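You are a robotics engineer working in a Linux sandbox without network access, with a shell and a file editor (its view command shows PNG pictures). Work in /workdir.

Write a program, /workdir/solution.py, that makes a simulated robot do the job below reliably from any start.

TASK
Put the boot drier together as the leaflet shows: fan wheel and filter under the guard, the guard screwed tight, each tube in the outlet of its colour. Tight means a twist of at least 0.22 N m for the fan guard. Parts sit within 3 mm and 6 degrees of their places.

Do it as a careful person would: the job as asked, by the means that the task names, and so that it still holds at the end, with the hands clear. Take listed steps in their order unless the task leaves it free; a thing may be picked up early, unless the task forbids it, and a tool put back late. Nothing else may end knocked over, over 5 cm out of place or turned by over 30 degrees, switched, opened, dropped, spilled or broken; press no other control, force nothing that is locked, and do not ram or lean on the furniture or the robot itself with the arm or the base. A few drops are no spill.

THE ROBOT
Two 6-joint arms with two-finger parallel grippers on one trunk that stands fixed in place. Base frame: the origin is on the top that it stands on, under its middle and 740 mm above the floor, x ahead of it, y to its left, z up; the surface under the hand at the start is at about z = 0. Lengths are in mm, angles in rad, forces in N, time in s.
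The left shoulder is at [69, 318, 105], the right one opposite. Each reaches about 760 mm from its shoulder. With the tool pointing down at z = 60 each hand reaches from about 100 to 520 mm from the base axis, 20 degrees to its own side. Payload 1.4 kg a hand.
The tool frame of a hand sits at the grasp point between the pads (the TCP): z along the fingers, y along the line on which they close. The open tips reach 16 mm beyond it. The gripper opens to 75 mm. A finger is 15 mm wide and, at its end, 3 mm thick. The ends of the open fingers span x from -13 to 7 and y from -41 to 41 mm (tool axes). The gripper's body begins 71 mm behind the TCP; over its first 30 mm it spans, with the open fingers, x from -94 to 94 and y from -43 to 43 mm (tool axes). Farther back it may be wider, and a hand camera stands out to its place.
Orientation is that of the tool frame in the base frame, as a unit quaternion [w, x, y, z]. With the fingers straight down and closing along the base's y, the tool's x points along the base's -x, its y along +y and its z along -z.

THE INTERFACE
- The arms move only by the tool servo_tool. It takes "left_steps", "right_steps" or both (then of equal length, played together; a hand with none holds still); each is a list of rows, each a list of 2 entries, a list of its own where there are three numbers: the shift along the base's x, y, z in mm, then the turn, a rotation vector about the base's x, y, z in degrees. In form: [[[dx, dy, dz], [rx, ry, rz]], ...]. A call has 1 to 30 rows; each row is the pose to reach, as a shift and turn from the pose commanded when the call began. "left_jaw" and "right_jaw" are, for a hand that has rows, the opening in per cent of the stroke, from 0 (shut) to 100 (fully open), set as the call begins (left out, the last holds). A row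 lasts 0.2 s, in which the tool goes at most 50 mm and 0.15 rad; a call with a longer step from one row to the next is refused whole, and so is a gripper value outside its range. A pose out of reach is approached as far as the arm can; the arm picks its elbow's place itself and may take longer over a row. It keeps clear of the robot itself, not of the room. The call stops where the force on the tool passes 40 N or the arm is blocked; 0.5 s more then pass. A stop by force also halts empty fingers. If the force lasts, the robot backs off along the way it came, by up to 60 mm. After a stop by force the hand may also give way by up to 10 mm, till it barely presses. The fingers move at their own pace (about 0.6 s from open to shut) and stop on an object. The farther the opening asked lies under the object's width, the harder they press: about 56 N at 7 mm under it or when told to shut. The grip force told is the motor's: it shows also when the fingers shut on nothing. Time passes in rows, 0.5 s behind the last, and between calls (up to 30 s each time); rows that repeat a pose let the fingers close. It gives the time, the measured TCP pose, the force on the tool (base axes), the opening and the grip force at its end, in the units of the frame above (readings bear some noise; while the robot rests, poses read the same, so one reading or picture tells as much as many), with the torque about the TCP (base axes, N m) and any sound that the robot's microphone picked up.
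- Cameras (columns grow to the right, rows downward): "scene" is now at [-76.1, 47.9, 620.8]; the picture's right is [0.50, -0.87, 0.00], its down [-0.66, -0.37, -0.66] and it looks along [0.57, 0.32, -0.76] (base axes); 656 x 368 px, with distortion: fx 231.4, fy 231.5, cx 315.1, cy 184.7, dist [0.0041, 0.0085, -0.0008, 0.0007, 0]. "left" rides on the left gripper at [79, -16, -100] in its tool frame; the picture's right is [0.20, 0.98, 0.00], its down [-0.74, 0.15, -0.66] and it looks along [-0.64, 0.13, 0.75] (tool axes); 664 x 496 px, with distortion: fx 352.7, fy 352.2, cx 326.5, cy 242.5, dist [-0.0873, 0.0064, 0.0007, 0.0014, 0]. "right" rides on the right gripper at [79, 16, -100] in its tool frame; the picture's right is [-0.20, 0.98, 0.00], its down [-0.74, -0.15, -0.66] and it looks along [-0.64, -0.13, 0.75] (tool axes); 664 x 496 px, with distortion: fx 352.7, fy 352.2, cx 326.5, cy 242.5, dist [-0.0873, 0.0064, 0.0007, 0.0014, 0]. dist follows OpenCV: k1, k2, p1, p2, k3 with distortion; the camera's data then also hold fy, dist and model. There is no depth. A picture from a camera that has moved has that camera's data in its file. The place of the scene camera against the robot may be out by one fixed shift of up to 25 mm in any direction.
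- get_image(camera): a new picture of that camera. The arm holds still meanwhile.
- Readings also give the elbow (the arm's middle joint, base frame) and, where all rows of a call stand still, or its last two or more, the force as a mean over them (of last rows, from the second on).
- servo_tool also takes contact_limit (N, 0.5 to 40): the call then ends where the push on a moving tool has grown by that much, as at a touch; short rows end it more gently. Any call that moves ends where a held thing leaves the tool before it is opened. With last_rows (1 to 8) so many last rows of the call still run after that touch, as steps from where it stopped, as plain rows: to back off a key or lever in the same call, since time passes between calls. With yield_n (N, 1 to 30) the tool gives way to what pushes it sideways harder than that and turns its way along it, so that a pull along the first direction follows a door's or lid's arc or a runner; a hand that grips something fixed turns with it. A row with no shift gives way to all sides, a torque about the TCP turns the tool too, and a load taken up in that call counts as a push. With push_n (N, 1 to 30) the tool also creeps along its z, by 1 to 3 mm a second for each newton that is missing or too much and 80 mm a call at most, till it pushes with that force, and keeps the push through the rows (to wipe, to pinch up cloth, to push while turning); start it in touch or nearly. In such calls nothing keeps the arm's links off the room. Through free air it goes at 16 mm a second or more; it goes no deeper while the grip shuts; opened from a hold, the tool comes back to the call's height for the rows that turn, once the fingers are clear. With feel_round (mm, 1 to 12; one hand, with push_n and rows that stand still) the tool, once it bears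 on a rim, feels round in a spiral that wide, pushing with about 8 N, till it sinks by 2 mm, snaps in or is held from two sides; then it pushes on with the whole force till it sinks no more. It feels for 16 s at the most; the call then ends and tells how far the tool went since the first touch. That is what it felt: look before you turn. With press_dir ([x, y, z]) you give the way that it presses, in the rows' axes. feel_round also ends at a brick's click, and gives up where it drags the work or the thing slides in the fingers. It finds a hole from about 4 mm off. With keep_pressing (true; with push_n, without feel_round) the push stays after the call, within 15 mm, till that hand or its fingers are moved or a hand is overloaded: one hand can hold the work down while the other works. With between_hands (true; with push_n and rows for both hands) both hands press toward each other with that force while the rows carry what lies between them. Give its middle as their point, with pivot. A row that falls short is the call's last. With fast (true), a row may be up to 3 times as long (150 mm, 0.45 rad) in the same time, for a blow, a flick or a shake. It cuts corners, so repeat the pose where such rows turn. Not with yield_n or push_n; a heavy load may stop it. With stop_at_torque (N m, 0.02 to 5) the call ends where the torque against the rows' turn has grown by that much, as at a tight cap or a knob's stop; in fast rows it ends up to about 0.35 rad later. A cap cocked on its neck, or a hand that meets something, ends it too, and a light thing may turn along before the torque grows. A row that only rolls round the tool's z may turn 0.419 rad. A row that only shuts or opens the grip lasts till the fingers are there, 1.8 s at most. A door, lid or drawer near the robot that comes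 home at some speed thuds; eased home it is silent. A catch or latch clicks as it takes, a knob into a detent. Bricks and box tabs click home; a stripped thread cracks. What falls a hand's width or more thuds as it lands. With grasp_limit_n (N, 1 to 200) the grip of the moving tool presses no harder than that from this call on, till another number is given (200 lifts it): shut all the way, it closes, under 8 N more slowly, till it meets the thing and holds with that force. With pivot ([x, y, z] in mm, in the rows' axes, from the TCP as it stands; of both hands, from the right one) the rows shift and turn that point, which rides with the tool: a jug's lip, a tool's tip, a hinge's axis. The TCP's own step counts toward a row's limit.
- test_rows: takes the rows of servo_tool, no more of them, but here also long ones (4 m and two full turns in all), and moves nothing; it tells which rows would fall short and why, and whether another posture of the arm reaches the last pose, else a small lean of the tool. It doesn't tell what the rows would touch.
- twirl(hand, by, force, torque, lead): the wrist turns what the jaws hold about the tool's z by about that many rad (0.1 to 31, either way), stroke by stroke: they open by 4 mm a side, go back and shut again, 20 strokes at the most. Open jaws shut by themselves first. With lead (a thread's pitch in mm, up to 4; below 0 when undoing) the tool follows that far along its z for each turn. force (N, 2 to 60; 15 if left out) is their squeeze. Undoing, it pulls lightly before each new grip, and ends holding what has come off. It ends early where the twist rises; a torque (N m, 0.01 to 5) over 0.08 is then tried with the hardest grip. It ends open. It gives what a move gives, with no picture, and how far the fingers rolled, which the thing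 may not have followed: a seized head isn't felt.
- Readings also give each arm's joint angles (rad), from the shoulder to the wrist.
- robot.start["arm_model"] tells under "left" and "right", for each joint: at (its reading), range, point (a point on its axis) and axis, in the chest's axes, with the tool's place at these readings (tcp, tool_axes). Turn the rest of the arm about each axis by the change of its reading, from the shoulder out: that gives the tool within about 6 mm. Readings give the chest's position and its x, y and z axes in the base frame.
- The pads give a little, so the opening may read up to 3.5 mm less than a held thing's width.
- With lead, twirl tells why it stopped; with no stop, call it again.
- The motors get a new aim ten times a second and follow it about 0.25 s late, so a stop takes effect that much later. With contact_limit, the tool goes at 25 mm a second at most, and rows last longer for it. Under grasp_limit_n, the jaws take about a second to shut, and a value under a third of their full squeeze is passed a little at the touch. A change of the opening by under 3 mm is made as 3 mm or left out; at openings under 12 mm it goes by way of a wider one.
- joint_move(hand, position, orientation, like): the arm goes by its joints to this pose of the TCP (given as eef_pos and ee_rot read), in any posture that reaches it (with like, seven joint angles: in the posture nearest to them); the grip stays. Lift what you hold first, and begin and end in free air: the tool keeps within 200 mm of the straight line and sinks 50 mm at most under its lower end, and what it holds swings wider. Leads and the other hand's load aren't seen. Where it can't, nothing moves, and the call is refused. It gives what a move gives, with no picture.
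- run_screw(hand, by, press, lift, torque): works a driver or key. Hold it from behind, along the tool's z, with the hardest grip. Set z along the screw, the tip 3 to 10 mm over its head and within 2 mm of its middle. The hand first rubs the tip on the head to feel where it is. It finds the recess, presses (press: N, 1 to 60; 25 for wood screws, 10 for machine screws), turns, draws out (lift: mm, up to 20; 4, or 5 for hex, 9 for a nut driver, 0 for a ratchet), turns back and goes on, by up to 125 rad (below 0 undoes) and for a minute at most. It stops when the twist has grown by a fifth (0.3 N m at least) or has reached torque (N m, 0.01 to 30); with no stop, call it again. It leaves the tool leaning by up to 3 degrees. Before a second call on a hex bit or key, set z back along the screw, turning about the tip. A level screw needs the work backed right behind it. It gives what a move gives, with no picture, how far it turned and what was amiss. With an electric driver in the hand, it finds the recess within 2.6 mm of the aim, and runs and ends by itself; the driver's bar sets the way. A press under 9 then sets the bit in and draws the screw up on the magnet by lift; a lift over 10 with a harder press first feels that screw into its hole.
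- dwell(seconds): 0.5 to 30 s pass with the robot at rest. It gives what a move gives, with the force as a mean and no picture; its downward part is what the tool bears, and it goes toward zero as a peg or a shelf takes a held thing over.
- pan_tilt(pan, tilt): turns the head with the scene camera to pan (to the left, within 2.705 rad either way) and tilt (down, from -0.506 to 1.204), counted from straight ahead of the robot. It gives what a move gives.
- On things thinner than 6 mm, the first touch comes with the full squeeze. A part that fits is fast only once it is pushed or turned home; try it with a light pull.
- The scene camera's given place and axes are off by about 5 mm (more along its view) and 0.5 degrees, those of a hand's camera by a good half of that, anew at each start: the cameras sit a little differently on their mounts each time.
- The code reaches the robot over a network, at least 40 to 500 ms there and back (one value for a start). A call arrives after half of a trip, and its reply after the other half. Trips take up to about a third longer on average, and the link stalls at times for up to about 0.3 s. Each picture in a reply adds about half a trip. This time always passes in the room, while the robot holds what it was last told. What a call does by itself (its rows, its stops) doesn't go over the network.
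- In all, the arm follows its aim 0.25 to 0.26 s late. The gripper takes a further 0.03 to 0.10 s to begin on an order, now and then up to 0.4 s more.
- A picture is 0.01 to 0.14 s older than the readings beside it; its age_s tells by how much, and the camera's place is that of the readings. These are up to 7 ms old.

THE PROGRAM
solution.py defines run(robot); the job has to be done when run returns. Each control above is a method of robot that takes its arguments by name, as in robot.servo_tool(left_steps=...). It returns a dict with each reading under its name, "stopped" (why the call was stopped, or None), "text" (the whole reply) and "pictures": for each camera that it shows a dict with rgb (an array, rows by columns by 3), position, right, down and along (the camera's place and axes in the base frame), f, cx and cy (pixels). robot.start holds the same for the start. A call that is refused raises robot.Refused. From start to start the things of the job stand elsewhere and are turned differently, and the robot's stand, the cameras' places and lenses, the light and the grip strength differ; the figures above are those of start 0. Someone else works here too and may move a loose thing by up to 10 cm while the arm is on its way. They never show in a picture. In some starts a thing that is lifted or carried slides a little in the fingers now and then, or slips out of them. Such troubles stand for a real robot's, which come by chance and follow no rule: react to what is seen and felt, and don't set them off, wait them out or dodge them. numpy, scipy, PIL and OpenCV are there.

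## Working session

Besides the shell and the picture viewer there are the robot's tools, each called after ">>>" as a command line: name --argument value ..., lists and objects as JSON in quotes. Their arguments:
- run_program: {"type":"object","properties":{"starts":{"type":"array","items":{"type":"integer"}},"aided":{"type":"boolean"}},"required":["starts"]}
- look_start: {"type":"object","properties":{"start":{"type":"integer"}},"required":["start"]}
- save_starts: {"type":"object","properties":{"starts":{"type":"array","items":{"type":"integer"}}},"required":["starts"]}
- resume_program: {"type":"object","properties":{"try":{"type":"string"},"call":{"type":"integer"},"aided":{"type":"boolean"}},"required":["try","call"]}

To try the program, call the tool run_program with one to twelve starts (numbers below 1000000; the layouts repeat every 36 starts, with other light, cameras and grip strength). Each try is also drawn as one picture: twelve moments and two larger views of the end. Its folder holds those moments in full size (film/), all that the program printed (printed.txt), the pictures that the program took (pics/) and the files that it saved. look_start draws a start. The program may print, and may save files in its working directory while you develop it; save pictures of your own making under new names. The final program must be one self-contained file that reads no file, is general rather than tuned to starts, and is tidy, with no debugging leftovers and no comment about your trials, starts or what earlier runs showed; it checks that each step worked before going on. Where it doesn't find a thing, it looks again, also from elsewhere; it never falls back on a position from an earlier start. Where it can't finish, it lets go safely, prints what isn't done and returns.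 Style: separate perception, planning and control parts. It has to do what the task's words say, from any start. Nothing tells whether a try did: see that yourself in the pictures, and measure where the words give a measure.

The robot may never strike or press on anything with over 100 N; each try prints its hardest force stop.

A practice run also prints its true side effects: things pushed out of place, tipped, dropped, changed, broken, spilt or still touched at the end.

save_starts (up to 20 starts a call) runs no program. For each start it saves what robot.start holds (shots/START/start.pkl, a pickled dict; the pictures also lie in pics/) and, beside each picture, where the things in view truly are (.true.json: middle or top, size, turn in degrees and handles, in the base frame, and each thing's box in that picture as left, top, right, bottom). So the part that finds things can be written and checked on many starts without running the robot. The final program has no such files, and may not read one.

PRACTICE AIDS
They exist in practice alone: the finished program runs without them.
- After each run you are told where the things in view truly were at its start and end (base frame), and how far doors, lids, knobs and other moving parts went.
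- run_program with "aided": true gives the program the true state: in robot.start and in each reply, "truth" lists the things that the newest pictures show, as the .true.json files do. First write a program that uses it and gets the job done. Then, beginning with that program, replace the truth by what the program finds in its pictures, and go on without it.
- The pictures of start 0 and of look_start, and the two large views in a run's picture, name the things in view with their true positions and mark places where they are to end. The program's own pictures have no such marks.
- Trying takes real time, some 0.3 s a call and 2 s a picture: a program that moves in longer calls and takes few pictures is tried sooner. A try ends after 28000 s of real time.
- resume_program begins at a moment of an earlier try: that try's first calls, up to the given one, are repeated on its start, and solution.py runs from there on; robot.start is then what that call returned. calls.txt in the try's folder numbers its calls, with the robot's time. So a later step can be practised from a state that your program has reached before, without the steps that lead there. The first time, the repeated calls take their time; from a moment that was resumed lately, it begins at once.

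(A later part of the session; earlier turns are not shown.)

```bash
cd /workdir && cat src/27_body.py src/30_view.py src/33_search.py
```

```text
FINGERTIP = [(6.2, 0, 14.8), (6.2, 2.7, 14.8), (-6.3, 0, 14.8), (-6.3, 3, 14.8),
             (6.2, 1.2, -18), (6.2, 8.8, -18), (-35, 1.3, -18), (-35, 13.2, -18)]
FINGER_ROOT = [*FINGERTIP[4:], (7, 6, -73), (7, 21, -73), (7, 19, -56), (-94, 6, -73),
               (-94, 38, -73), (-94, 38, -58), (-72, 3, -50), (-72, 29, -50)]
SIDES = (-1, 1)
FINGERTIPS = [Convex(np.array(FINGERTIP) * [1, side, 1], spacing=5.0) for side in SIDES]
FINGER_ROOTS = [Convex(np.array(FINGER_ROOT) * [1, side, 1]) for side in SIDES]
PALM = Convex(box_corners((-96, 7), (-52, 52), (-101, -71)), spacing=14.0)
WRIST = Convex([(-44, 0, z) + 30 * out for z in (-205, -101)
                for out in compass(np.arange(8) * np.pi / 4)], spacing=20.0)
STALK = Convex(box_corners((-15, 80), (-22, 22), (-130, -116)), spacing=20.0)
CAMERA_RADIUS, CAMERA_BEHIND_LENS = 21.0, 25.0
CAMERA_BODY = Convex(unit(box_corners(SIDES, SIDES, SIDES, 0.6)) * CAMERA_RADIUS
                     - UP * CAMERA_BEHIND_LENS, spacing=20.0)
LINKS = [Convex(box_corners(*spans, 12), spacing=30.0) for spans in (
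    ((-42, 55), (-45, 45), (-105, 35)), ((-36, 36), (-45, 45), (-30, 300)),
    ((-92, 32), (-45, 45), (-32, 277)), ((-34, 65), (-36, 36), (-30, 105)))]
PLATES = {hand: Convex(box_corners((-36, 36), (-100, 100), (-105, -95)) + arm_foot(hand), spacing=100.0)
          for hand in HANDS}
MOUNTINGS = [Convex(box_corners((-100, 5), (-50, 50), (-20, 70), 20), spacing=100.0),
             Convex(box_corners((-120, -30), (-30, 30), (0, 450)), spacing=100.0), *PLATES.values()]


def finger_pieces(solids, tool, width):
    return [(solid, tool @ pose(at=(0, side * width / 2, 0))) for solid, side in zip(solids, SIDES)]


def gripper_pieces(tool, width):
    return ([(PALM, tool)] + finger_pieces(FINGERTIPS, tool, width)
            + finger_pieces(FINGER_ROOTS, tool, width))


def hand_pieces(tool, width, mount):
    return gripper_pieces(tool, width) + [(WRIST, tool), (STALK, tool), (CAMERA_BODY, tool @ mount)]


def link_pieces(hand, q):
    return list(zip(LINKS, link_frames(hand, q)))


class ArmModel:
    """Where a hand truly is at given joint readings.

    Its errors: joint offsets, sag under gravity, the seats of the gripper and of the arm's
    foot, and what is left over near the posture of the last picture.
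    """

    MASSES = np.array([0, 1.47, 0.98, 0.47, 0.4, 0.75])
    MASS_CENTRES = np.array([(0, 0, 0, 1), (0, 0, 130, 1), (-54, 0, 120, 1), (0, 0, 55, 1),
                             (0, 0, 10, 1), (0, 0, 80, 1)], float)
    LEFTOVER = slice(24, 30)
    SPREAD = np.concatenate([np.full(6, 1.5 * DEG), np.array([0, 0.15, 0.15, 0.7, 0.7, 0]) * DEG,
                             np.repeat([1.5, 0.4 * DEG], 3), np.repeat([3.0, 1.5 * DEG], 3),
                             np.repeat([0.9, 0.25 * DEG], 3)])

    def __init__(self, hand, told_mount):
        self.hand, self.told_mount, self.mount = hand, told_mount, told_mount
        self.errors = np.zeros(len(self.SPREAD))
        self.last_posture = np.zeros(6)

    def nudge(self, step):
        self.errors += step

    def _gravity_torques(self, q):
        frames = np.array(link_frames(self.hand, q)[:6])
        moments = np.einsum("kij,kj->ki", frames, self.MASS_CENTRES)[:, :2] * self.MASSES[:, None]
        beyond = np.triu(np.ones((6, 6)))
        lever = beyond @ moments - (beyond @ self.MASSES)[:, None] * frames[:, :2, 3]
        axes = frames[range(6), :2, JOINT_AXES]
        return 9.81e-3 * (lever[:, 0] * axes[:, 1] - lever[:, 1] * axes[:, 0])

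    def tool(self, q, errors=None):
        offsets, sag, seat, foot, leftover = (self.errors if errors is None else errors).reshape(5, 6)
        tool = forward(self.hand, q + offsets + sag * self._gravity_torques(q))
        tool = shifted(tool @ pose(rot_of(seat[3:]), seat[:3]), -arm_foot(self.hand))
        return nudged(pose(rot_of(foot[3:]), arm_foot(self.hand) + foot[:3]) @ tool, leftover)

    def camera(self, q):
        return self.tool(q) @ self.mount

    def camera_slopes(self, q):
        """How the camera's pose changes with each error."""
        camera = self.camera(q)
        return np.column_stack([difference(self.tool(q, self.errors + step) @ self.mount, camera)
                                for step in 1e-4 * np.eye(len(self.errors))]) / 1e-4

    def joints(self, tool, rounds=3):
        """The joint readings at which the hand truly has this pose, or None if it is too far."""
        q = solve_joints(self.hand, shifted(tool, -15 * unit(tool[:3, 3] - arm_foot(self.hand))))
        for _ in range(rounds):
            if q is not None:
                q = solve_joints(self.hand, forward(self.hand, q) @ inverse(self.tool(q)) @ tool)
        return q


# ======================================================================================
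# Perception: pictures
# ======================================================================================


# Colours are told by log(red / green), log(blue / green) and log(green), each less the table's.
HUES = {"red": (6, 24, 0.3), "orange": (-36, 20, 0.45), "yellow": (-80, 17, 0.42),
        "green": (-162, 35, 0.2), "blue": (132, 26, 0.42)}
SHADES = {"dark": ((-0.06, 0.12), 0.24, -9.0, -0.5), "grey": ((-0.09, 0.21), 0.15, -0.7, 0.15),
          "white": ((-0.07, 0.15), 0.13, 0.03, 9.0), "wood": ((0.17, -0.25), 0.17, -1.2, 0.1),
          "print": ((-0.07, 0.21), 0.165, -2.0, 9.0)}


def ramp(value, soft):
    return np.clip(0.5 + value / soft, 0, 1)


class View:
    """One picture with its lens; frame is the camera's estimated pose."""

    def __init__(self, picture):
        self.rgb = picture["rgb"]
        self.focal = np.array([picture["f"], picture.get("fy", picture["f"])])
        self.centre = np.array([picture["cx"], picture["cy"]])
        self.distortion = np.array(picture.get("dist", np.zeros(5)), float)
        u, _, v = np.linalg.svd(np.column_stack([picture[k] for k in ("right", "down", "along")]))
        self.told = self.frame = pose(u @ v, picture["position"])
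        self.size = np.array(self.rgb.shape[1::-1])
        self.covered = np.zeros(self.rgb.shape[:2], np.uint8)
        self.smooth = cv2.GaussianBlur(self.rgb.astype(np.float32), (0, 0), 0.7)
        self.linear = cv2.GaussianBlur(128 * (self.rgb / np.float32(128)) ** 2.2, (0, 0), 0.7)
        self.table_colour = np.array([140.0, 125.0, 97.0])
        self._likeness = {}

    def project(self, points, frame=None):
        p = local(self.frame if frame is None else frame, points)
        depth = np.maximum(p[..., 2], 1.0)
        x, y = p[..., 0] / depth, p[..., 1] / depth
        rr = np.minimum(x * x + y * y, 3.0)
        k1, k2, p1, p2, k3 = self.distortion
        gain = 1 + rr * (k1 + rr * (k2 + rr * k3)) + 2 * np.clip(p1 * y + p2 * x, -0.1, 0.1)
        return np.stack([x * gain + p2 * rr, y * gain + p1 * rr], -1) * self.focal + self.centre

    def on_level(self, pixels, height, frame=None):
        """Where the rays through the pixels meet a level plane."""
        frame = self.frame if frame is None else frame
        lens = np.array([[self.focal[0], 0, self.centre[0]], [0, self.focal[1], self.centre[1]],
                         [0, 0, 1]])
        flat = cv2.undistortPoints(np.array(pixels, float).reshape(-1, 1, 2), lens, self.distortion)
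        rays = np.c_[flat[:, 0], np.ones(len(flat))] @ frame[:3, :3].T
        return frame[:3, 3] + rays * (height - frame[2, 3]) / rays[:, 2:].clip(max=-1e-3)

    def cover(self, corners, margin):
        """Marks the hull of some points as taken, so that nothing is sought there."""
        pixels = self.project(corners).clip(-5000, 5000).astype(np.int32)
        hull = cv2.convexHull(pixels)
        cv2.fillConvexPoly(self.covered, hull, 1)
        cv2.polylines(self.covered, [hull], True, 1, 2 * margin + 1)

    def cover_things(self, things):
        for thing in things:
            for solid, frame in thing.pieces():
                self.cover(apply(frame, solid.corners), 1)

    def shows(self, pixels):
        inside = ((pixels > 3) & (pixels < self.size - 4)).all(-1)
        at = np.where(inside[..., None], pixels + 0.5, 0).astype(int)
        return inside & (self.covered[at[..., 1], at[..., 0]] == 0)

    def balance(self, table_pixels):
        """Takes the table's colour from those of the pixels that can be table."""
        pixels = table_pixels[self.shows(table_pixels)]
        if len(pixels) < 30:
            return
        colours = sample(self.smooth, pixels[None])[0] + 1
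        red, blue = np.log(colours[:, [0, 2]] / colours[:, 1:2]).T
        beige = (abs(red - 0.12) < 0.14) & (abs(blue + 0.26) < 0.15) & (colours[:, 1] > 70)
        if beige.sum() >= 30:
            self.table_colour = np.median(colours[beige], 0)
            self._likeness = {}

    def likeness(self, colour):
        """For each pixel, from 0 to 1, how well it has the named colour."""
        if colour not in self._likeness:
            logs = np.log((self.smooth + 8) / (self.table_colour + 8).astype(np.float32))
            red, blue, light = logs[..., 0] - logs[..., 1], logs[..., 2] - logs[..., 1], logs[..., 1]
            if colour in HUES:
                hue, width, least = HUES[colour]
                off = abs((np.degrees(np.arctan2(blue, red)) - hue + 180) % 360 - 180)
                like = ramp(width - off, 12) * ramp(np.hypot(red, blue) - least, 0.2)
            else:
                tint, width, low, high = SHADES[colour]
                like = (ramp(width - np.hypot(red - tint[0], blue - tint[1]), 0.08)
                        * ramp(np.minimum(light - low, high - light), 0.2))
            if colour == "print":
                inked = (cv2.morphologyEx(light, cv2.MORPH_BLACKHAT, np.ones((7, 7))) > 0.15) * like
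                like = like * ramp(cv2.blur(inked, (41, 41)) - 0.03, 0.03)
            self._likeness[colour] = like.astype(np.float32)
        return self._likeness[colour]

    def gradients(self):
        """The products xx, xy and yy of the relative colour gradients."""
        level = 8 * (cv2.blur(self.smooth.mean(2), (7, 7)) + 40)[..., None]
        gx, gy = (cv2.Sobel(self.smooth, cv2.CV_32F, *order) / level for order in ((1, 0), (0, 1)))
        return np.dstack([(gx * gx).sum(2), (gx * gy).sum(2), (gy * gy).sum(2)])

    def edginess(self, pixels, normals):
        """From 0 to 1, how clearly an edge with that normal runs through each pixel."""
        xx, xy, yy = np.moveaxis(sample(self.gradients, pixels), -1, 0)
        across = xx * normals[..., 0] ** 2 + 2 * xy * normals.prod(-1) + yy * normals[..., 1] ** 2
        clear = np.sqrt(np.maximum(across - 5 * (xx + yy - across), 0))
        return clear / (clear + 0.06)

    def edges_near(self, pixels, normals, reach):
        """The offset along each normal of the likeliest edge, and its contrast."""
        steps = np.arange(-reach - 1, reach + 1.01, 0.5)
        line = pixels[:, None] + normals[:, None] * steps[:, None]
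        across = normals[:, None, ::-1] * [-1.2, 1.2]
        colours = sum(sample(self.linear, line + k * across) for k in (-1, 0, 1)) / 3
        slope = np.linalg.norm(colours[:, 2:] - colours[:, :-2], axis=2)
        before, here, after, steps = slope[:, :-2], slope[:, 1:-1], slope[:, 2:], steps[2:-2]
        contrast = (here >= np.maximum(before, after)) * here / (2.9 * colours[:, 2:-2].mean(2) + 20)
        merit = np.sqrt(contrast) * np.exp(-0.5 * (steps / reach) ** 2)
        best = np.arange(len(pixels)), merit.argmax(1)
        bend = np.minimum(before[best] - 2 * here[best] + after[best], -1e-9)
        offset = steps[best[1]] + 0.25 * (before[best] - after[best]) / bend
        return offset * (merit[best] > 0), contrast[best]


def sample(image, pixels):
    """The image at a two-dimensional array of pixels."""
    return cv2.remap(image, pixels.astype(np.float32), None, cv2.INTER_LINEAR,
                     borderMode=cv2.BORDER_REPLICATE)


def unhidden(points, eye, pieces):
    """Which points no solid hides from the eye."""
    free = np.ones(len(points), bool)
    way = unit(points - eye)
    for solid, frame in pieces:
        middle = apply(frame, solid.middle) - eye
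        near = free & (middle @ middle - (way @ middle) ** 2 < solid.extent ** 2)
        if near.any():
            free[near] = ~solid.hides(local(frame, points[near]), local(frame, eye))
    return free


class Outline:
    """The visible contour of some solids in a view: points, pixels and picture normals."""

    def __init__(self, view, camera, pieces, blockers):
        eye = camera[:3, 3]
        points, tangents = [], []
        for solid, frame in pieces:
            own_eye = local(frame, eye)
            spacing = max(3 * length(own_eye - solid.middle) / view.focal[0], solid.extent / 30)
            p, t = solid.outline(own_eye, min(spacing, solid.extent / 6))
            points.append(apply(frame, p))
            tangents.append(t @ frame[:3, :3].T)
        points, tangents = np.vstack(points), np.vstack(tangents)
        pixels = view.project(points, camera)
        keep = view.shows(pixels)
        keep[keep] = unhidden(points[keep], eye, blockers)
        self.share = keep.mean()
        self.points, self.pixels = points[keep], pixels[keep]
        along = unit(view.project(self.points + 0.1 * tangents[keep], camera) - self.pixels)
        self.normals = along[:, ::-1] * [-1, 1]



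# ======================================================================================
# Perception: finding things anywhere in a picture
# ======================================================================================


class Patch:
    """A body of one colour: points just under its skin, and the corners of its hull."""

    BEARINGS = compass(np.arange(12) * np.pi / 6)[:, :2]

    def __init__(self, pieces):
        skin = np.vstack([np.c_[solid.skin + at, solid.skin_normals][solid.painted]
                          for solid, at in pieces])
        skin = np.random.default_rng(0).permutation(skin)[:120]
        corners = np.vstack([solid.corners + at for solid, at in pieces])
        self.colour = pieces[0][0].colour
        self.points, self.normals = skin[:, :3] - skin[:, 3:], skin[:, 3:]
        self.hull = corners[ConvexHull(corners).vertices]
        self.middle = (self.points.min(0) + self.points.max(0)) / 2

    def presence(self, view, frames, count=None):
        """How well the colour shows where the body would be; hidden parts count a little."""
        eyes = ((view.frame[:3, 3] - frames[:, None, :3, 3]) @ frames[:, :3, :3])[:, 0]
        facing = np.maximum(unit(eyes - self.middle) @ self.normals[:count].T, 0)
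        pixels = view.project(placed(frames, self.points[:count]))
        like = np.where(view.shows(pixels), sample(view.likeness(self.colour), pixels), 0.2)
        return (like * facing).sum(1) / (facing.sum(1) + 0.1)

    def overspill(self, view, frames):
        """How well the colour shows just outside the body."""
        pixels = view.project(placed(frames, self.hull))
        outermost = (pixels @ self.BEARINGS.T).argmax(1)
        corners = np.take_along_axis(pixels, outermost[..., None], 1) + 2 * self.BEARINGS
        corners += 0.04 * (corners - corners.mean(1, keepdims=True))
        sides = np.roll(corners, 1, 1) - corners
        ring = np.hstack([corners + share * sides for share in spread(4, 1)])
        weight = np.tile(np.linalg.norm(sides, axis=2), 4)
        like = view.shows(ring) * sample(view.likeness(self.colour), ring)
        return (like * weight).sum(1) / weight.sum(1)


class Pattern:
    """The patches of colour by which a kind of thing, with what it carries, is recognised."""

    def __init__(self, kind, cargo=()):
        self.kind = kind
        if kind is BASE:
            self.patches = [Patch([piece]) for piece in kind.pieces if piece[0].colour]
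        else:
            self.patches = [Patch([piece for piece in kind.pieces if piece[0].colour])]
            self.patches += [Patch([(item.pieces[0][0], at)]) for item, at in cargo]

    def merit(self, view, frames):
        return np.mean([patch.presence(view, frames) - patch.overspill(view, frames)
                        for patch in self.patches], axis=0)

    def search(self, view, rests, near, within, count=3):
        """The likeliest poses as (merit, frame); each is one of the rests, shifted level."""
        frames = self._seeds(view, np.array(rests))
        frames = frames[np.linalg.norm(frames[:, :2, 3] - near[:2], axis=1) < within]
        if not len(frames):
            return []
        frames = thinned(frames, 30000)
        rough = sum(patch.presence(view, frames, 24) for patch in self.patches)
        frames = frames[np.argsort(-rough)[:2500]]
        frames = frames[np.argsort(-self.merit(view, frames))]
        found = []
        while len(frames) and len(found) < count:
            found.append(self._climb(view, frames[0]))
            middles = placed(frames, self.patches[0].middle[None])[:, 0]
            frames = frames[np.linalg.norm(middles - middles[0], axis=1) > 25]
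        return sorted(found, key=lambda find: -find[0])

    def _seeds(self, view, rests):
        """Poses that put one of the patches on a blob of its colour."""
        cell, seeds = max(4.0, self.kind.radius / 12), [np.empty((0, 4, 4))]
        for patch in self.patches[1:] or self.patches:
            blobs = np.uint8((view.likeness(patch.colour) > 0.5) & (view.covered == 0))
            for contour in cv2.findContours(blobs, cv2.RETR_EXTERNAL, cv2.CHAIN_APPROX_SIMPLE)[0]:
                cv2.fillPoly(blobs, [cv2.convexHull(contour) if patch.colour in HUES else contour], 1)
            if blobs.any():
                middles = placed(rests, patch.middle[None])[:, 0]
                spots = view.on_level(thinned(np.argwhere(blobs)[:, ::-1], 20000), middles[0, 2])[:, :2]
                spots = np.unique(np.rint(spots[abs(spots).max(1) < 1200] / cell), axis=0) * cell
                frames = np.tile(rests, (len(spots), 1, 1, 1))
                frames[..., :2, 3] += spots[:, None] - middles[:, :2]
                seeds.append(frames.reshape(-1, 4, 4))
        return np.vstack(seeds)

    def _climb(self, view, frame):
        moves = np.array(list(itertools.product((0, -1, 1), repeat=3)))
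        step = max(4.0, self.kind.radius / 12)
        while step > 0.9:
            middle = apply(frame, self.patches[0].middle)
            frames = np.array([pose(rot_z(turn / self.kind.extent), middle + (x, y, 0))
                               @ shifted(frame, -middle) for x, y, turn in moves * step])
            merits = self.merit(view, frames)
            frame = frames[merits.argmax()]
            if merits.max() < merits[0] + 1e-3:
                step /= 2
        return float(merits.max()), frame


def turned(frame, degrees=range(0, 360, 10)):
    """The frame turned about the vertical by each of some angles."""
    return [pose(rot_z(angle * DEG)) @ frame for angle in degrees]


def placed(frames, points):
    """The same points in each of many frames."""
    return points @ frames[:, :3, :3].transpose(0, 2, 1) + frames[:, None, :3, 3]
```

```bash
cd /workdir && cat src/35_track.py src/40_world.py
```

```text
# ======================================================================================
# Perception: fitting the models to a hand camera's picture
# ======================================================================================


def painted_pixels(view, camera, pieces, blockers):
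    """The pixels at which the solids should show their colour."""
    eye, points = camera[:3, 3], []
    for solid, frame in pieces:
        facing = (solid.skin_normals * unit(local(frame, eye) - solid.skin)).sum(1) > 0.25
        points.append(apply(frame, solid.skin[facing & solid.painted]))
    points = thinned(np.vstack(points), 90)
    pixels = view.project(points, camera)
    keep = view.shows(pixels)
    keep[keep] = unhidden(points[keep], eye, blockers)
    return pixels[keep]


def thinned(rows, most):
    if len(rows) <= most:
        return rows
    return rows[np.sort(np.random.default_rng(0).choice(len(rows), most, replace=False))]


def colour_groups(thing):
    """The solids of a thing that are sought together, as lists of pieces."""
    pieces = thing.pieces()
    if thing.kind is BASE:
        return [[piece] for piece in pieces if piece[0].colour in HUES]
    return [pieces]


class Fit:
    """Fits a camera's pose and the poses of some things to one picture.

    The unknowns are six steps for the camera and six for each thing; prior is their covariance.
    """

    EDGE_CONTRAST = 0.035
    GOOD = (0.55, 0.3)

    def __init__(self, view, things, prior, others=()):
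        self.view, self.things, self.prior, self.others = view, things, prior, list(others)
        self.pull = np.zeros(len(prior))
        self.information = np.zeros_like(prior)
        self.quality = {}

    @property
    def steps(self):
        return (self.prior @ self.pull).reshape(-1, 6)

    @property
    def camera(self):
        return nudged(self.view.frame, self.steps[0])

    def frame(self, thing):
        return nudged(thing.frame, self.steps[1 + self.things.index(thing)])

    def blockers(self, without=None):
        return self.others + [piece for thing in self.things if thing is not without
                              for piece in thing.pieces(self.frame(thing))]

    def run(self):
        """Fits, and returns the things that were seen where the fit puts them."""
        things = list(self.things)
        sightings = [sighting for thing in things for sighting in self._sightings(thing)]
        for _ in range(3):
            self.pull[:] = 0
            rough = [s for s in sightings if s[0] in things]
            for softness in (40, 16, 8, 4):
                self._solve([self._sighting_rows(*s[:3], softness) for s in rough])
            for reach in (6, 5, 4, 3, 2, 2):
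                self._solve([self._edge_rows(thing, reach) for thing in things])
            self.quality.update({thing: self._quality(thing) for thing in things})
            good = [thing for thing in things if (self.quality[thing] >= self.GOOD).all()]
            if len(good) == len(things):
                return good
            things = good
        self.pull[:], self.information[:] = 0, 0
        return []

    def _slopes(self, thing, points, normals):
        """How far the points move along their picture normals with each unknown."""
        camera, index = self.camera, 6 + 6 * self.things.index(thing)
        moved = self.view.project(points[:, None] + 0.05 * np.eye(3), camera)
        slope = ((moved - self.view.project(points, camera)[:, None]) * normals[:, None]).sum(2) / 0.05
        rows = np.zeros((len(points), len(self.prior)))
        rows[:, :6] = -np.c_[slope, np.cross(points - camera[:3, 3], slope)]
        rows[:, index:index + 6] = np.c_[slope, np.cross(points - self.frame(thing)[:3, 3], slope)]
        return rows

    def _sightings(self, thing):
        """Where the thing shows roughly, as (thing, point on it, pixel)."""
        if thing.kind is WHEEL:
            spins = [thing.frame @ pose(rot_z(angle * DEG)) for angle in range(0, 60, 10)]
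            thing.frame = max(spins, key=lambda frame: self._slide(thing, thing.pieces(frame))[0])
        slides = [self._slide(thing, pieces) for pieces in colour_groups(thing)]
        return [(thing, local(thing.frame, point), pixel) for merit, point, pixel in slides if merit]

    def _slide(self, thing, pieces):
        """Slides an outline over the picture: (merit, its middle, pixel where that fits best)."""
        view, blockers = self.view, self.blockers(without=thing) + pieces
        outline = Outline(view, view.frame, pieces, blockers)
        inner = painted_pixels(view, view.frame, pieces, blockers)
        if outline.share < 0.3 or len(inner) < 5:
            return 0.0, None, None
        point = outline.points.mean(0)
        slopes = self._slopes(thing, np.array([point, point]), np.eye(2))
        doubt = slopes @ self.prior @ slopes.T + np.eye(2)
        reach = np.clip(3.2 * np.sqrt(np.diag(doubt)), 3, 90)
        xs, ys = (np.arange(-r, r + 0.1, max(1.0, r / 30)) for r in reach)
        shifts = np.stack(np.meshgrid(xs, ys), -1).reshape(-1, 1, 2)
        edge = thinned(np.c_[outline.pixels, outline.normals], 120)
        colour = sample(view.likeness(pieces[0][0].colour), inner + shifts).mean(1)
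        merit = (view.edginess(edge[:, :2] + shifts, edge[:, 2:]).mean(1) + colour
                 - 0.015 * (shifts @ np.linalg.inv(doubt) * shifts).sum((1, 2)))
        best = merit.argmax()
        return merit[best] * (colour[best] > 0.3), point, view.project(point) + shifts[best, 0]

    def _sighting_rows(self, thing, point, pixel, softness):
        point = apply(self.frame(thing), point)
        miss = pixel - self.view.project(point, self.camera)
        weight = 1 / (1 + (miss @ miss) / softness ** 2) / 2.0 ** 2
        return self._slopes(thing, np.array([point, point]), np.eye(2)), miss, np.full(2, weight)

    def _edge_rows(self, thing, reach):
        outline = Outline(self.view, self.camera, thing.pieces(self.frame(thing)), self.blockers())
        count = len(outline.points)
        if count < 8:
            return np.zeros((0, len(self.prior))), np.zeros(0), np.zeros(0)
        miss, contrast = self.view.edges_near(outline.pixels, outline.normals, reach)
        worth = min(1.0, (80 if thing.kind is BASE else 30) / count) / 0.6 ** 2
        weight = worth * ramp(contrast - self.EDGE_CONTRAST, 0.04) / (1 + (3 * miss / reach) ** 2)
        return self._slopes(thing, outline.points, outline.normals), miss, weight

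    def _solve(self, blocks):
        self.information[:] = 0
        drive = np.zeros(len(self.prior))
        for rows, miss, weight in blocks:
            self.information += rows.T @ (rows * weight[:, None])
            drive += rows.T @ (weight * miss)
        self.pull = np.linalg.solve(self.information @ self.prior + np.eye(len(drive)),
                                    drive + self.information @ self.steps.ravel())

    def _quality(self, thing):
        """The shares of the thing's contour and of its colour that the picture shows."""
        view, camera, blockers = self.view, self.camera, self.blockers()
        pieces = thing.pieces(self.frame(thing))
        outline = Outline(view, camera, pieces, blockers)
        inner = painted_pixels(view, camera, pieces[:1], blockers)
        if len(outline.points) < 12 or len(inner) < 3:
            return np.zeros(2)
        miss, contrast = view.edges_near(outline.pixels, outline.normals, 2.5)
        edges = np.mean((abs(miss) < 1.2) & (contrast > self.EDGE_CONTRAST))
        colour = sample(view.likeness(pieces[0][0].colour), inner[None]).mean()
        return np.array([edges, colour])


class Belief:
    """One covariance over the errors of the arms, of the scene camera and of the things."""

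    def __init__(self):
        self.slots, self.covariance = {}, np.zeros((0, 0))

    def enter(self, item, spreads, source=None, slopes=None):
        """Starts an item afresh; with slopes, it also shares the errors of source."""
        if item not in self.slots:
            self.slots[item] = len(self.covariance) + np.arange(len(spreads))
            self.covariance = np.pad(self.covariance, (0, len(spreads)))
        slot, mapping = self.slots[item], np.eye(len(self.covariance))
        mapping[slot] = 0
        if source is not None:
            mapping[np.ix_(slot, self.slots[source])] = slopes
        self.covariance = mapping @ self.covariance @ mapping.T
        self.covariance[slot, slot] += np.square(spreads)

    def loosen(self, things, spreads):
        """Allows for the things having moved, as one body, about the first one."""
        slopes = np.zeros((len(self.covariance), 6))
        for thing in things:
            slopes[self.slots[thing]] = carried_along(thing.foot - things[0].foot) * spreads
        self.covariance += slopes @ slopes.T

    def update(self, view, arm, q, things, others):
        """Corrects everything by a hand camera's picture; returns the things seen in it."""
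        self._forget_leftover(arm, q)
        view.frame = arm.camera(q)
        mapping = np.zeros((6 + 6 * len(things), len(self.covariance)))
        mapping[:6, self.slots[arm]] = arm.camera_slopes(q)
        for k, thing in enumerate(things):
            mapping[6 + 6 * k:12 + 6 * k, self.slots[thing]] = np.eye(6)
        shared = self.covariance @ mapping.T
        fit = Fit(view, things, mapping @ shared, others)
        seen = fit.run()
        gain = np.linalg.solve(fit.information @ fit.prior + np.eye(len(mapping)), fit.information)
        self.covariance -= shared @ (gain + gain.T) / 2 @ shared.T
        steps = shared @ fit.pull
        for item, slot in self.slots.items():
            item.nudge(steps[slot])
        view.frame = arm.camera(q)
        view.fit = fit  # DEV
        return seen

    def _forget_leftover(self, arm, q):
        kept = np.exp(-length(q - arm.last_posture) / 1.0 - 0.03)
        slot, arm.last_posture = self.slots[arm][arm.LEFTOVER], q
        arm.errors[arm.LEFTOVER] *= kept
        self.covariance[slot] *= kept
        self.covariance[:, slot] *= kept
        self.covariance[slot, slot] += (1 - kept ** 2) * arm.SPREAD[arm.LEFTOVER] ** 2


def carried_along(lever):
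    """How a point at this lever follows the small steps of the body that it is on."""
    slopes = np.eye(6)
    slopes[:3, 3:] = np.cross(np.eye(3), lever).T
    return slopes


def find_camera_mount(views, told_mount, width):
    """Where a hand camera truly sits on its gripper, from the fingertips in its pictures."""
    pieces = finger_pieces(FINGERTIPS, pose(), width)

    def contour(mount):
        outline = Outline(views[0], mount, pieces, [])
        keep = outline.points[:, 2] > -14
        return outline.points[keep], outline.pixels[keep], outline.normals[keep]

    points, _, normals = contour(told_mount)
    shifts = np.array(list(itertools.product(np.arange(-8, 8.1, 0.6), repeat=3)))
    pixels = views[0].project(points - shifts[:, None], told_mount)
    merit = sum(view.edginess(pixels, normals).mean(1) for view in views)
    mount = shifted(told_mount, shifts[merit.argmax()])
    for reach in (4, 3, 3, 2, 2):
        points, pixels, normals = contour(mount)
        moved = views[0].project(points[:, None] - 0.05 * np.eye(3), mount)
        slopes = np.tile(((moved - pixels[:, None]) * normals[:, None]).sum(2) / 0.05, (len(views), 1))
        miss, contrast = np.hstack([view.edges_near(pixels, normals, reach) for view in views])
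        weight = (contrast > 0.1) / (1 + (4 * miss / reach) ** 2)
        mount = shifted(mount, np.linalg.solve(slopes.T @ (slopes * weight[:, None]) + 0.05 * np.eye(3),
                                               slopes.T @ (weight * miss)))
    return mount


# ======================================================================================
# Perception: what is known about the room
# ======================================================================================


class HeadError:
    """How far the scene camera is off its told pose."""

    SPREAD = np.repeat([14.0, 0.7 * DEG], 3)

    def __init__(self):
        self.step = np.zeros(6)

    def nudge(self, step):
        self.step += step


class Load:
    """A thing in the hand; in_tool is its pose in the tool's frame."""

    def __init__(self, thing, in_tool, width):
        self.thing, self.in_tool, self.as_taken, self.width = thing, in_tool, in_tool, width

    @property
    def foot(self):
        return self.in_tool[:3, 3]

    def tool_for(self, foot, axis, rotation):
        """The tool pose nearest to a rotation that gives the load this foot and axis."""
        rot = turn_between(rotation @ self.in_tool[:3, 2], axis) @ rotation
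        return pose(rot, foot - rot @ self.foot)


class World:
    """The things and the arms, as the pictures so far have shown them."""

    WANTED = (BASE, LEAFLET, TUBE_BOARD, NOZZLE_HOLDER, WHEEL, FILTER, POT, POT, GUARD)
    ON_CARRIER = np.array([0.7, 0.7, 0.3, 1.2 * DEG, 1.2 * DEG, 0])
    SIGHT = 430.0

    def __init__(self, arms, postures):
        self.arms, self.postures = arms, postures
        self.things, self.load, self.seen_closely = [], None, set()
        self.head, self.belief = HeadError(), Belief()
        for item in (self.head, *arms.values()):
            self.belief.enter(item, item.SPREAD)

    def all_of(self, kind):
        return [thing for thing in self.things if thing.kind is kind]

    @property
    def base(self):
        return self.all_of(BASE)[0]

    def unfound(self):
        return [kind for k, kind in enumerate(self.WANTED)
                if len(self.all_of(kind)) <= self.WANTED[:k].count(kind)]

    def family(self, thing):
        """The thing and all that it carries."""
        return [thing] + [member for other in self.things if other.carrier is thing
                          for member in self.family(other)]

    def doubt(self, thing):
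        """The margin to keep from a thing for not knowing its place well."""
        if thing in self.seen_closely:
            return 0.0
        return 10.0 if self.seen_closely else 25.0

    def arm_pieces(self, hand, width=75.0):
        arm, q = self.arms[hand], self.postures[hand]
        return link_pieces(hand, q) + hand_pieces(arm.tool(q), width, arm.mount)

    def scene_view(self, picture):
        view = View(picture)
        view.frame = nudged(view.told, self.head.step)
        for solid, frame in self.arm_pieces("left") + self.arm_pieces("right"):
            view.cover(apply(frame, solid.corners), 3)
        for solid in MOUNTINGS:
            view.cover(solid.corners, 6)
        view.balance(view.project(TABLE_POINTS))
        return view

    def hand_view(self, picture, hand, width):
        view, arm = View(picture), self.arms[hand]
        q = self.postures[hand] = solve_joints(hand, view.told @ inverse(arm.told_mount))
        view.frame = arm.camera(q)
        for solid, frame in gripper_pieces(arm.tool(q), width):
            view.cover(apply(frame, solid.corners), 4)
        view.balance(view.project(TABLE_POINTS))
        return view

    def survey(self, view):
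        """Enters what a scene picture shows of the things that have not been found yet."""
        view.cover_things(self.things)
        for kind in self.unfound():
            if kind is BASE:
                rests, near, within = turned(pose()), np.zeros(2), 900
            elif not self.things:
                return
            elif kind is LEAFLET:
                rests, near, within = turned(pose(self.base.frame[:3, :3]), range(-40, 41, 8)), self.base.foot, 500
            else:
                rests, near, within = turned(pose()) if kind in RACKED else [pose()], self.base.foot, 550
            finds = Pattern(kind, RACKED.get(kind, ())).search(view, rests, near, within)
            if finds and finds[0][0] > 0.42:
                thing = Thing(kind, finds[0][1])
                self._enter_from_scene(thing, view)
                for item, at in RACKED.get(kind, ()):
                    self.enter_on(Thing(item, thing.frame @ pose(at=at), thing), self.ON_CARRIER)
                view.cover_things(self.family(thing))

    def _enter_from_scene(self, thing, view):
        camera, pixel = view.frame, view.project(thing.middle)
        slopes = np.diag([0, 0, 0, 0, 0, 1.0])
        for k, step in enumerate(1e-3 * np.eye(6)):
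            slopes[:3, k] = (view.on_level(pixel, thing.middle[2], nudged(camera, step))
                             - view.on_level(pixel, thing.middle[2]))[0] / 1e-3
        self.things.append(thing)
        own = 8.0 if thing.kind is LEAFLET else 5.0
        self.belief.enter(thing, [own, own, 0.1, 0.001, 0.001, 3 * DEG], self.head, slopes)

    def enter_on(self, thing, spreads):
        """Enters a thing that sits on its carrier and so shares the errors of that."""
        self.things.append(thing)
        self.belief.enter(thing, spreads, thing.carrier, carried_along(thing.foot - thing.carrier.foot))

    def jolt(self, thing, shift):
        """Allows for the thing having slid on the table, with its carrier and its cargo."""
        while thing.carrier:
            thing = thing.carrier
        self.belief.loosen(self.family(thing), np.array([shift, shift, 0, 0, 0, shift / 150]))

    def observe(self, view, hand):
        """Corrects the arm and the things by a hand camera's picture; returns the things seen."""
        arm, q = self.arms[hand], self.postures[hand]
        others = self.load.thing.pieces(arm.tool(q) @ self.load.in_tool) if self.load else []
        blockers = others + [piece for thing in self.things for piece in thing.pieces()]
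        expected = []
        for thing in self.things:
            if (thing.kind.tracked and length(thing.middle - view.frame[:3, 3]) < self.SIGHT
                    and Outline(view, view.frame, thing.pieces(), blockers).share
                    > (0.08 if thing.kind is BASE else 0.3)):
                expected.append(thing)
            else:
                others += thing.pieces()
        for wheel in self.all_of(WHEEL):
            if wheel in expected:
                self.belief.loosen([wheel], np.r_[0, 0, 0, 5 * DEG * abs(wheel.axis)])
        seen = self.belief.update(view, arm, q, expected, others)
        self.seen_closely.update(seen, (thing.carrier for thing in seen if thing.carrier))
        return seen

    def measure_load(self, view, hand):
        """Finds how the load sits in the fingers; False if the picture does not show it there."""
        load, tool = self.load, self.arms[hand].tool(self.postures[hand])
        thing, best = load.thing, 0.0
        for slack in (1, 4, 10):
            thing.frame = tool @ load.as_taken
            spreads = np.array([0.4 * slack, 0.5, 0.4 * slack, 1 * DEG, 2 * DEG * slack, 1 * DEG])
            slopes = (carried_along(thing.foot - apply(tool, 8 * UP))
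                      @ np.kron(np.eye(2), tool[:3, :3]) * spreads)
            slopes = np.c_[slopes, np.kron(np.diag([1.5, 5 * DEG]), thing.axis[:, None])]
            fit = Fit(view, [thing], np.pad(slopes @ slopes.T, (6, 0)))
            if fit.run() and fit.quality[thing][0] > best + 0.05:
                best, load.in_tool = fit.quality[thing][0], inverse(tool) @ fit.frame(thing)
                if slack > 1:
                    load.as_taken = load.in_tool
            note("    slack", slack, fit.quality[thing].round(2).tolist())  # DEV
            if best > 0.9:
                break
        return best > 0

    def forget(self, thing):
        """Takes a part whose place is no longer known out of the room."""
        if thing in self.things:
            self.things.remove(thing)
        thing.carrier = None

    def sightings(self, view, thing, within):
        """Where a part may lie on the table in a picture, as (merit, frame), the likeliest first."""
        view.cover_things(other for other in self.things if other.kind.colour == thing.kind.colour)
        pattern = Pattern(thing.kind)
        finds = [find for rest in thing.kind.rests
                 for find in pattern.search(view, [rest] if abs(rest[2, 2]) > 0.99 else turned(rest),
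                                            thing.middle, within)]
        return sorted((find for find in finds if find[0] > 0.3), key=lambda find: -find[0])

    def seek(self, view, thing):
        """Enters a forgotten part again if a hand camera's picture shows it."""
        others = [piece for other in self.things for piece in other.pieces()]
        spreads = np.array([3, 3, 0.5, 1.5 * DEG, 1.5 * DEG, 6 * DEG])
        fits = []
        for _, frame in self.sightings(view, thing, 600)[:6]:
            guess = Thing(thing.kind, frame)
            fit = Fit(view, [guess], np.diag(np.r_[np.zeros(6), spreads] ** 2), others)
            if fit.run():
                fits.append((fit.quality[guess] @ (1, 0.5), fit.frame(guess)))
            note("    guess", _, frame[:3, 3], frame[:3, 2], fit.quality[guess].round(2).tolist())  # DEV
        if fits:
            thing.frame = max(fits, key=lambda entry: entry[0])[1]
            self.things.append(thing)
            self.belief.enter(thing, spreads)
        return bool(fits)


def squared_up(in_tool):
    """A round thing's pose in the tool's frame once the pads have shut on it."""
    axis = in_tool[:3, 2]
    return pose(turn_between(axis, unit(axis * [1, 0, 1])) @ in_tool[:3, :3], in_tool[:3, 3] * [1, 0, 1])


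TABLE_POINTS = np.array(list(itertools.product(range(0, 620, 12), range(-520, 520, 12), [0.0])))
```

```bash
cd /workdir && cat src/50_plan.py src/60_control.py
```

```text
# ======================================================================================
# Planning
# ======================================================================================


class Seat:
    """Where a part belongs on its host.

    free, mouth and home are heights of the part's foot: clear of the host, where it can get
    stuck on a rim, and once it is in. cant is the lean with which it finds the mouth best
    (below 0 for a part that goes over the rim), and play how far the host gives way sideways.
    """

    def __init__(self, kind, host, at, free, mouth, home, cant, play=0.0):
        self.kind, self.host, self.at, self.part = kind, host, at, None
        self.free, self.mouth, self.home, self.cant, self.play = free, mouth, home, cant, play

    def frame(self, height):
        return self.host.frame @ pose(at=(*self.at, height))

    def offset(self, point):
        """Where a point is from the foot's home."""
        return local(self.frame(self.home), point)


class Grasp:
    """How a part is taken; in_part is the tool's pose in the part's frame."""

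    def __init__(self, part, in_part, width, cost):
        self.part, self.in_part, self.width, self.cost = part, in_part, width, cost

    @property
    def tool(self):
        return self.part.frame @ self.in_part


class Entry:
    """How a load goes into its seat.

    It lands canted and short of the middle, with its low edge in the mouth, and is drawn along
    way, so that the rim centres it. Then it is set upright.
    """

    HOVER = 9.0

    def __init__(self, seat, load, rotation, way, cant):
        self.seat, self.load, self.rotation, self.way, self.cant = seat, load, rotation, way, cant
        self.lead = -4.5 if cant else 0.0

    def tool(self, along, height, canted):
        frame = self.seat.frame(height)
        axis = unit(frame[:3, 2] + np.tan(self.cant * canted) * self.way)
        return self.load.tool_for(frame[:3, 3] + along * self.way, axis, self.rotation)

    def above(self, gap):
        return self.tool(self.lead, self.seat.free + gap, 1)

    def sweep(self):
        """The rows from above the seat into its mouth, as (tool pose, force)."""
        free, mouth, play, side = self.seat.free, self.seat.mouth, self.seat.play, bool(self.cant)
        return self._rows((self.lead, free + 4, 1, 0, 0), [
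            (3 + int(free - mouth) // 3, (self.lead, mouth, 1, 0, 2.0)), (7, (play, mouth, 1, side, 2.0)),
            (4, (play, mouth, 1, 3 * side, 2.0)), (5, (play, mouth - 2, 0, 2 * side, 2.5)),
            (3, (0, mouth - 3, 0, 0, 3))])

    def press(self, height, force):
        """The rows that press the load home from a height and ease off again."""
        home = self.seat.home
        return self._rows((0, height, 0, 0, 3), [
            (1 + int(abs(height - home)) // 3, (0, home, 0, 0, 3)), (3, (0, home, 0, 0, force)),
            (2, (0, home, 0, 0, force)), (3, (0, home, 0, 0, 1))])

    def _rows(self, start, legs):
        """A state holds along, height, canted, and the force along the way and downward."""
        states = [start]
        for count, state in legs:
            states += list(np.linspace(states[-1], state, count + 1)[1:])
        return [(self.tool(*state[:3]), state[3] * self.way - state[4] * UP) for state in states[1:]]


def opening_for(width):
    return min(width + 18.0, 75.0)


def backed_off(tool, by):
    return shifted(tool, by * unit(UP - 2 * tool[:3, 2]))


def free_lift(part):
    """How far a part has to rise to come free."""
    return 24.0 if part.carrier else 15.0


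class Planner:
    """Postures, routes and grasps for one arm that keep clear of all that is known."""

    JOINT_MARGIN, LEAST_ELBOW = 0.05, 0.45
    BULK_MARGIN, ROUTE_CLEARANCE = 3.0, 14.0

    def __init__(self, world, hand):
        self.world, self.hand, self.arm = world, hand, world.arms[hand]

    def allowed(self, q):
        return q is not None and q[2] > self.LEAST_ELBOW and self._room(q).min() > self.JOINT_MARGIN

    @staticmethod
    def _room(q):
        return np.minimum(q - JOINT_LOW, JOINT_HIGH - q)

    def posture(self, tool):
        """The joint readings for a true tool pose, or None if the arm cannot take it."""
        q = self.arm.joints(tool)
        return q if self.allowed(q) else None

    def strain(self, q):
        """How awkward a posture is."""
        if not self.allowed(q):
            return np.inf
        return (0.3 * abs(q[5]) + 0.3 * abs(q[4]) + 3 * np.maximum(0.25 - self._room(q), 0).sum()
                + 2 * max(0.75 - q[2], 0) + 3 * max(-0.4 - q[1], 0))

    def clearance(self, q, width, load=None, ignoring=()):
        """The least distance of the arm and its load from the room, up to 30 mm."""
        tool = self.arm.tool(q)
        pieces = hand_pieces(tool, width, self.arm.mount) + link_pieces(self.hand, q)[1:]
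        clouds = [apply(frame, solid.cloud) for solid, frame in pieces]
        margins = [0.0 if solid in FINGERTIPS else self.BULK_MARGIN for solid, _ in pieces]
        if load:
            clouds.append(apply(tool @ load.in_tool, load.thing.kind.skin[::3]))
            margins.append(0.0)
        points, margins = np.vstack(clouds), np.repeat(margins, [len(cloud) for cloud in clouds])
        least = min(30.0, (points[:, 2] - margins).min(), 4 * self._own_clearance(q, width))
        solids, frames, doubts = zip(*self._obstacles(ignoring))
        middles = np.array([apply(frame, solid.middle) for solid, frame in zip(solids, frames)])
        gaps = cdist(middles, points) - np.array([[s.extent + d] for s, d in zip(solids, doubts)])
        for k in np.flatnonzero(gaps.min(1) < least + self.BULK_MARGIN):
            near = gaps[k] < 30 + self.BULK_MARGIN
            distances = solids[k].distance(local(frames[k], points[near]))
            least = min(least, (distances - margins[near]).min() - doubts[k])
        return least

    def _own_clearance(self, q, width):
        """How far the hand is from where the robot would halt it in front of the arm's own foot."""
        pieces = hand_pieces(forward(self.hand, q), width, self.arm.told_mount)
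        clouds = [apply(frame, solid.cloud) for solid, frame in pieces]
        margins = np.repeat([2.0 if solid is CAMERA_BODY else 12.0 for solid, _ in pieces],
                            [len(cloud) for cloud in clouds])
        return min((solid.distance(local(frame, np.vstack(clouds))) - margins).min()
                   for solid, frame in link_pieces(self.hand, q)[:2] + [(PLATES[self.hand], pose())])

    def _obstacles(self, ignoring):
        world, other = self.world, HANDS[1 - HANDS.index(self.hand)]
        for thing in world.things:
            if thing not in ignoring:
                yield from ((solid, frame, world.doubt(thing)) for solid, frame in thing.pieces())
        yield from ((solid, frame, 20.0) for solid, frame in world.arm_pieces(other))
        yield from ((solid, pose(), 5.0) for solid in MOUNTINGS)

    def route(self, start, goal, width):
        """Postures that lead from start to goal, rising as far as needed; None if there are none."""
        ends = [(forward(self.hand, q), self.clearance(q, width, self.world.load)) for q in (start, goal)]
        top = max(tool[2, 3] for tool, _ in ends)
        routes = [[start, goal]] + [
            [start, self._raised(start, top + rise, inward), self._raised(goal, top + rise, inward), goal]
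            for inward in (0, 70, 150) for rise in (0, 25, 50, 80, 120, 170, 230)]
        for wanted in (self.ROUTE_CLEARANCE, 5.0):
            for route in routes:
                if all(self._passable(a, b, width, ends, wanted) for a, b in zip(route, route[1:])):
                    return route
        return None

    def _raised(self, q, height, inward):
        tool = forward(self.hand, q)
        for pull in range(inward, inward + 200, 10):
            raised = solve_joints(self.hand, shifted(tool, UP * (height - tool[2, 3]) - pull * compass(q[0])))
            if raised is not None and raised[2] > self.LEAST_ELBOW:
                raised[1] = max(raised[1], min(q[1], -0.4))
                return raised.clip(JOINT_LOW + self.JOINT_MARGIN, JOINT_HIGH - self.JOINT_MARGIN)
        return q

    def _passable(self, a, b, width, ends, wanted):
        """Whether a leg keeps the wanted clearance, or near the route's ends what those have."""
        for share in spread(travel(self.hand, a, b), 12.0):
            q = a + share * (b - a)
            tool = forward(self.hand, q)
            needed = min(wanted, *(have - 1.5 + 0.12 * length(tool[:3, 3] - end[:3, 3]) for end, have in ends))
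            if self.clearance(q, width, self.world.load) < needed:
                return False
        return True

    def viewpoint(self, point, distance, swing=0.0, tilt=15 * DEG, clearance=20.0):
        """A posture near the wished one from which the hand camera sees a point."""
        eye = self.arm.mount[:3, 3]
        sight = unit(np.array([14.0, 0, 18]) - eye)
        options = sorted(itertools.product((0, 30, 60, 100, 150), range(-60, 61, 20), range(-10, 51, 10)),
                         key=lambda option: option[0] / 2 + abs(option[1]) + abs(option[2]))
        for farther, more_swing, more_tilt in options:
            rot = tool_rotation(bearing(self.hand, point) + swing + more_swing * DEG, tilt + more_tilt * DEG)
            q = self.posture(pose(rot, point - rot @ (eye + sight * (distance + farther))))
            if q is not None and q[1] > -0.45 and self.clearance(q, 75.0, self.world.load) >= clearance:
                return q
        return None

    def grasp(self, part, seat):
        """The easiest way to take the part to the seat, or None."""
        kind, best = part.kind, None
        holds = [(0.3 * rank + abs(tilt - 20) / 60, width,
                  pose(tool_rotation(0, tilt * DEG), UP * height) @ pose(at=-depth * UP))
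                 for rank, (height, width, depth) in enumerate(kind.grips)
                 for tilt in range(kind.tilts[0], kind.tilts[1] + 1, 5)]
        for cost, width, hold in sorted(holds, key=lambda entry: entry[0]):
            limit = (best.cost if best else 50) - cost
            pick_cost, pick = self.easiest_spin(part.frame, hold, free_lift(part), opening_for(width),
                                                limit, [part])
            if pick is not None:
                place_cost, place = self.easiest_spin(seat.frame(seat.home), hold, seat.free + 12 - seat.home,
                                                      width + 5, limit - pick_cost, [part])
                if place is not None:
                    best = Grasp(part, inverse(part.frame) @ pick, width, cost + pick_cost + place_cost)
        return best

    def entry(self, seat, load):
        """The easiest way to put the load into the seat, or None."""
        _, tool = self.easiest_spin(seat.frame(seat.home), inverse(load.in_tool),
                                    seat.free + 4 - seat.home, load.width + 5, 50, least=-3.0)
        if tool is None:
            return None
        ahead = unit(np.cross(tool[:3, 1], UP))
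        best, limit = None, np.inf
        for share, (turn, cost) in itertools.product((1, 0.5, 0), ((0, 0), (180, 0.15), (90, 0.5), (270, 0.5))):
            entry = Entry(seat, load, tool[:3, :3], rot_z(turn * DEG) @ ahead, seat.cant * share)
            postures = [self.arm.joints(tool) for tool in (entry.above(entry.HOVER),
                                                           entry.tool(seat.play + 3, seat.mouth - 3, 1))]
            cost += 1.5 * (1 - share) + max(map(self.strain, postures))
            if cost < limit:
                cost += 0.4 * max(6 - self.clearance(postures[1], load.width), 0)
                if cost < limit:
                    best, limit = entry, cost
        return best

    def turning_range(self, frame, hold):
        """How far a hold can be spun about a frame's z axis, back and ahead, with open fingers."""
        ends = []
        for step in (-8 * DEG, 8 * DEG):
            angle = 0.0
            while abs(angle) < 2.2:
                q = self.posture(frame @ pose(rot_z(angle + step)) @ hold)
                if q is None or self._room(q).min() < 0.12 or self.clearance(q, 75.0) < 3.0:
                    break
                angle += step
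            ends.append(angle)
        return ends

    def easiest_spin(self, frame, hold, rise, width, limit, ignoring=(), least=-0.5):
        """Of the tool poses that hold a round part at frame and can rise: the cheapest and its cost."""
        options = []
        for spin in range(0, 360, 10):
            tool = frame @ pose(rot_z(spin * DEG)) @ hold
            rough = solve_joints(self.hand, shifted(tool, -25 * compass(bearing(self.hand, tool[:3, 3]))))
            if rough is not None and self._room(rough).min() > -0.1 and 0.3 * abs(rough[5]) < limit + 0.05:
                low, high = (self.arm.joints(shifted(tool, UP * up)) for up in (0, rise))
                options.append((max(self.strain(low), self.strain(high)), tool, low))
        best = None
        for cost, tool, q in sorted(options, key=lambda option: option[0]):
            if cost >= limit:
                break
            clearance = self.clearance(q, width, ignoring=ignoring)
            cost += 0.15 * max(8 - clearance, 0)
            if clearance > least and cost < limit:
                limit, best = cost, tool
        return limit, best


def travel(hand, a, b):
    """About how far the hand's farthest-swinging point goes between two postures."""
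    tools = [forward(hand, a + share * (b - a)) for share in np.linspace(0, 1, 4)]
    steps = [difference(*pair) for pair in zip(tools, tools[1:])]
    return sum(max(length(step[:3]), 250 * length(step[3:])) for step in steps)


# ======================================================================================
# Control
# ======================================================================================


class Mishap(Exception):
    """A step did not go as planned."""


def read_tool(reply, hand):
    w, x, y, z = reply[hand + "_ee_rot"]
    return pose(Rotation.from_quat([x, y, z, w]).as_matrix(), reply[hand + "_eef_pos"])


class Hand:
    """Moves one arm. read is the pose that it reports, aim the one that it was last sent to."""

    ROW_TRAVEL, MOST_ROWS = 32.0, 30
    STIFFNESS = np.array([80e3, 80e3, 80e3, 20e3, 15e3, 10e3])  # N mm / rad

    def __init__(self, robot, arm):
        self.robot, self.arm, self.name = robot, arm, arm.hand
        self._take(robot.start)
        self.aim = self.read

    def _take(self, reply):
        self.reply, self.read = reply, read_tool(reply, self.name)
        self.q = solve_joints(self.name, self.read)
        self.width = reply[self.name + "_width"]
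        self.twist = reply[self.name + "_torque"][2]

    @property
    def tool(self):
        """Where the tool truly is."""
        return self.arm.tool(self.q)

    def aim_for(self, tool, force=(0, 0, 0), point=(0, 0, 0)):
        """The aim at which the soft joints hold a true tool pose and press at a point of the tool."""
        q = self.arm.joints(tool)
        if q is None:
            raise Mishap("a pose is out of reach")
        frames = np.array(link_frames(self.name, q)[:6])
        levers = np.cross(frames[range(6), :3, JOINT_AXES], apply(tool, point) - frames[:, :3, 3])
        return forward(self.name, (q + levers @ force / self.STIFFNESS).clip(JOINT_LOW + 0.01, JOINT_HIGH - 0.01))

    def servo(self, aims, width=None, **options):
        """Sends the arm through some poses, one a row; True if a stop that was asked for ended it."""
        steps = [difference(aim, self.aim) for aim in aims]
        options[self.name + "_steps"] = [[step[:3].tolist(), (step[3:] / DEG).tolist()] for step in steps]
        if width is not None:
            options[self.name + "_jaw"] = float(np.clip(width / 0.75, 0, 100))
        try:
            self._take(self.robot.servo_tool(**options))
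        except self.robot.Refused as refusal:
            raise Mishap(f"a move was refused: {refusal}") from None
        stopped = self.reply["stopped"]
        self.aim = self.read if stopped or "out of reach" in self.reply["text"] else aims[-1]
        if stopped and not ("stop_at_torque" in options and "torque" in stopped):
            raise Mishap(stopped)
        return bool(stopped)

    def follow(self, route, width=None):
        """Goes through some postures in free air, easing in and out of each."""
        postures = []
        for a, b in zip(route, route[1:]):
            count = int(travel(self.name, a, b) / self.ROW_TRAVEL) + 3
            pace = np.minimum(np.minimum(np.arange(count), np.arange(count)[::-1]) * 0.4 + 0.3, 1)
            postures += [a + share * (b - a) for share in pace.cumsum() / pace.sum()]
        for chunk in np.array_split(postures, (len(postures) - 1) // self.MOST_ROWS + 1):
            self.servo([forward(self.name, q) for q in chunk], width)
        self.aim = nudged(self.aim, 0.3 * difference(self.read, self.aim))

    def steer(self, aim, pace, width=None, **options):
        """Moves the aim along a straight line, by pace mm a row."""
        step = difference(aim, self.aim)
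        count = min(int(max(length(step[:3]), 250 * length(step[3:])) / pace) + 1, self.MOST_ROWS)
        self.servo([nudged(self.aim, step * (k + 1) / count) for k in range(count)], width, **options)

    def slide(self, tool, pace=15.0, width=None, **options):
        """Goes straight to a true tool pose."""
        self.steer(self.aim_for(tool), pace, width, **options)

    def settle(self, tool, within, point=(0, 0, 0)):
        """Goes to a true tool pose, till a point of the tool is within limits along its axes."""
        if length(apply(tool, point) - apply(self.tool, point)) > 3:
            self.slide(tool)
        for _ in range(3):
            miss = apply(tool, point) - apply(self.tool, point)
            if (abs(miss @ tool[:3, :3]) < within).all():
                break
            self.servo([shifted(self.aim, 0.7 * miss)])

    def bear(self, rows, point, **options):
        """Goes through true tool poses, pressing at a point of the tool with the force of each."""
        return self.servo([self.aim_for(tool, force, point) for tool, force in rows], **options)

    def stir(self, radius):
        """Spirals out to a radius and back, level."""
        radii = np.r_[np.linspace(1.2, radius, 24), np.linspace(radius, 0, 7)[1:]]
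        self.servo([shifted(self.aim, r * compass(k * np.pi / 3.5)) for k, r in enumerate(radii)])

    def open(self, width):
        self.servo([self.aim], width)

    def shut(self, force):
        self.servo([self.aim], 0.0, grasp_limit_n=force)
```

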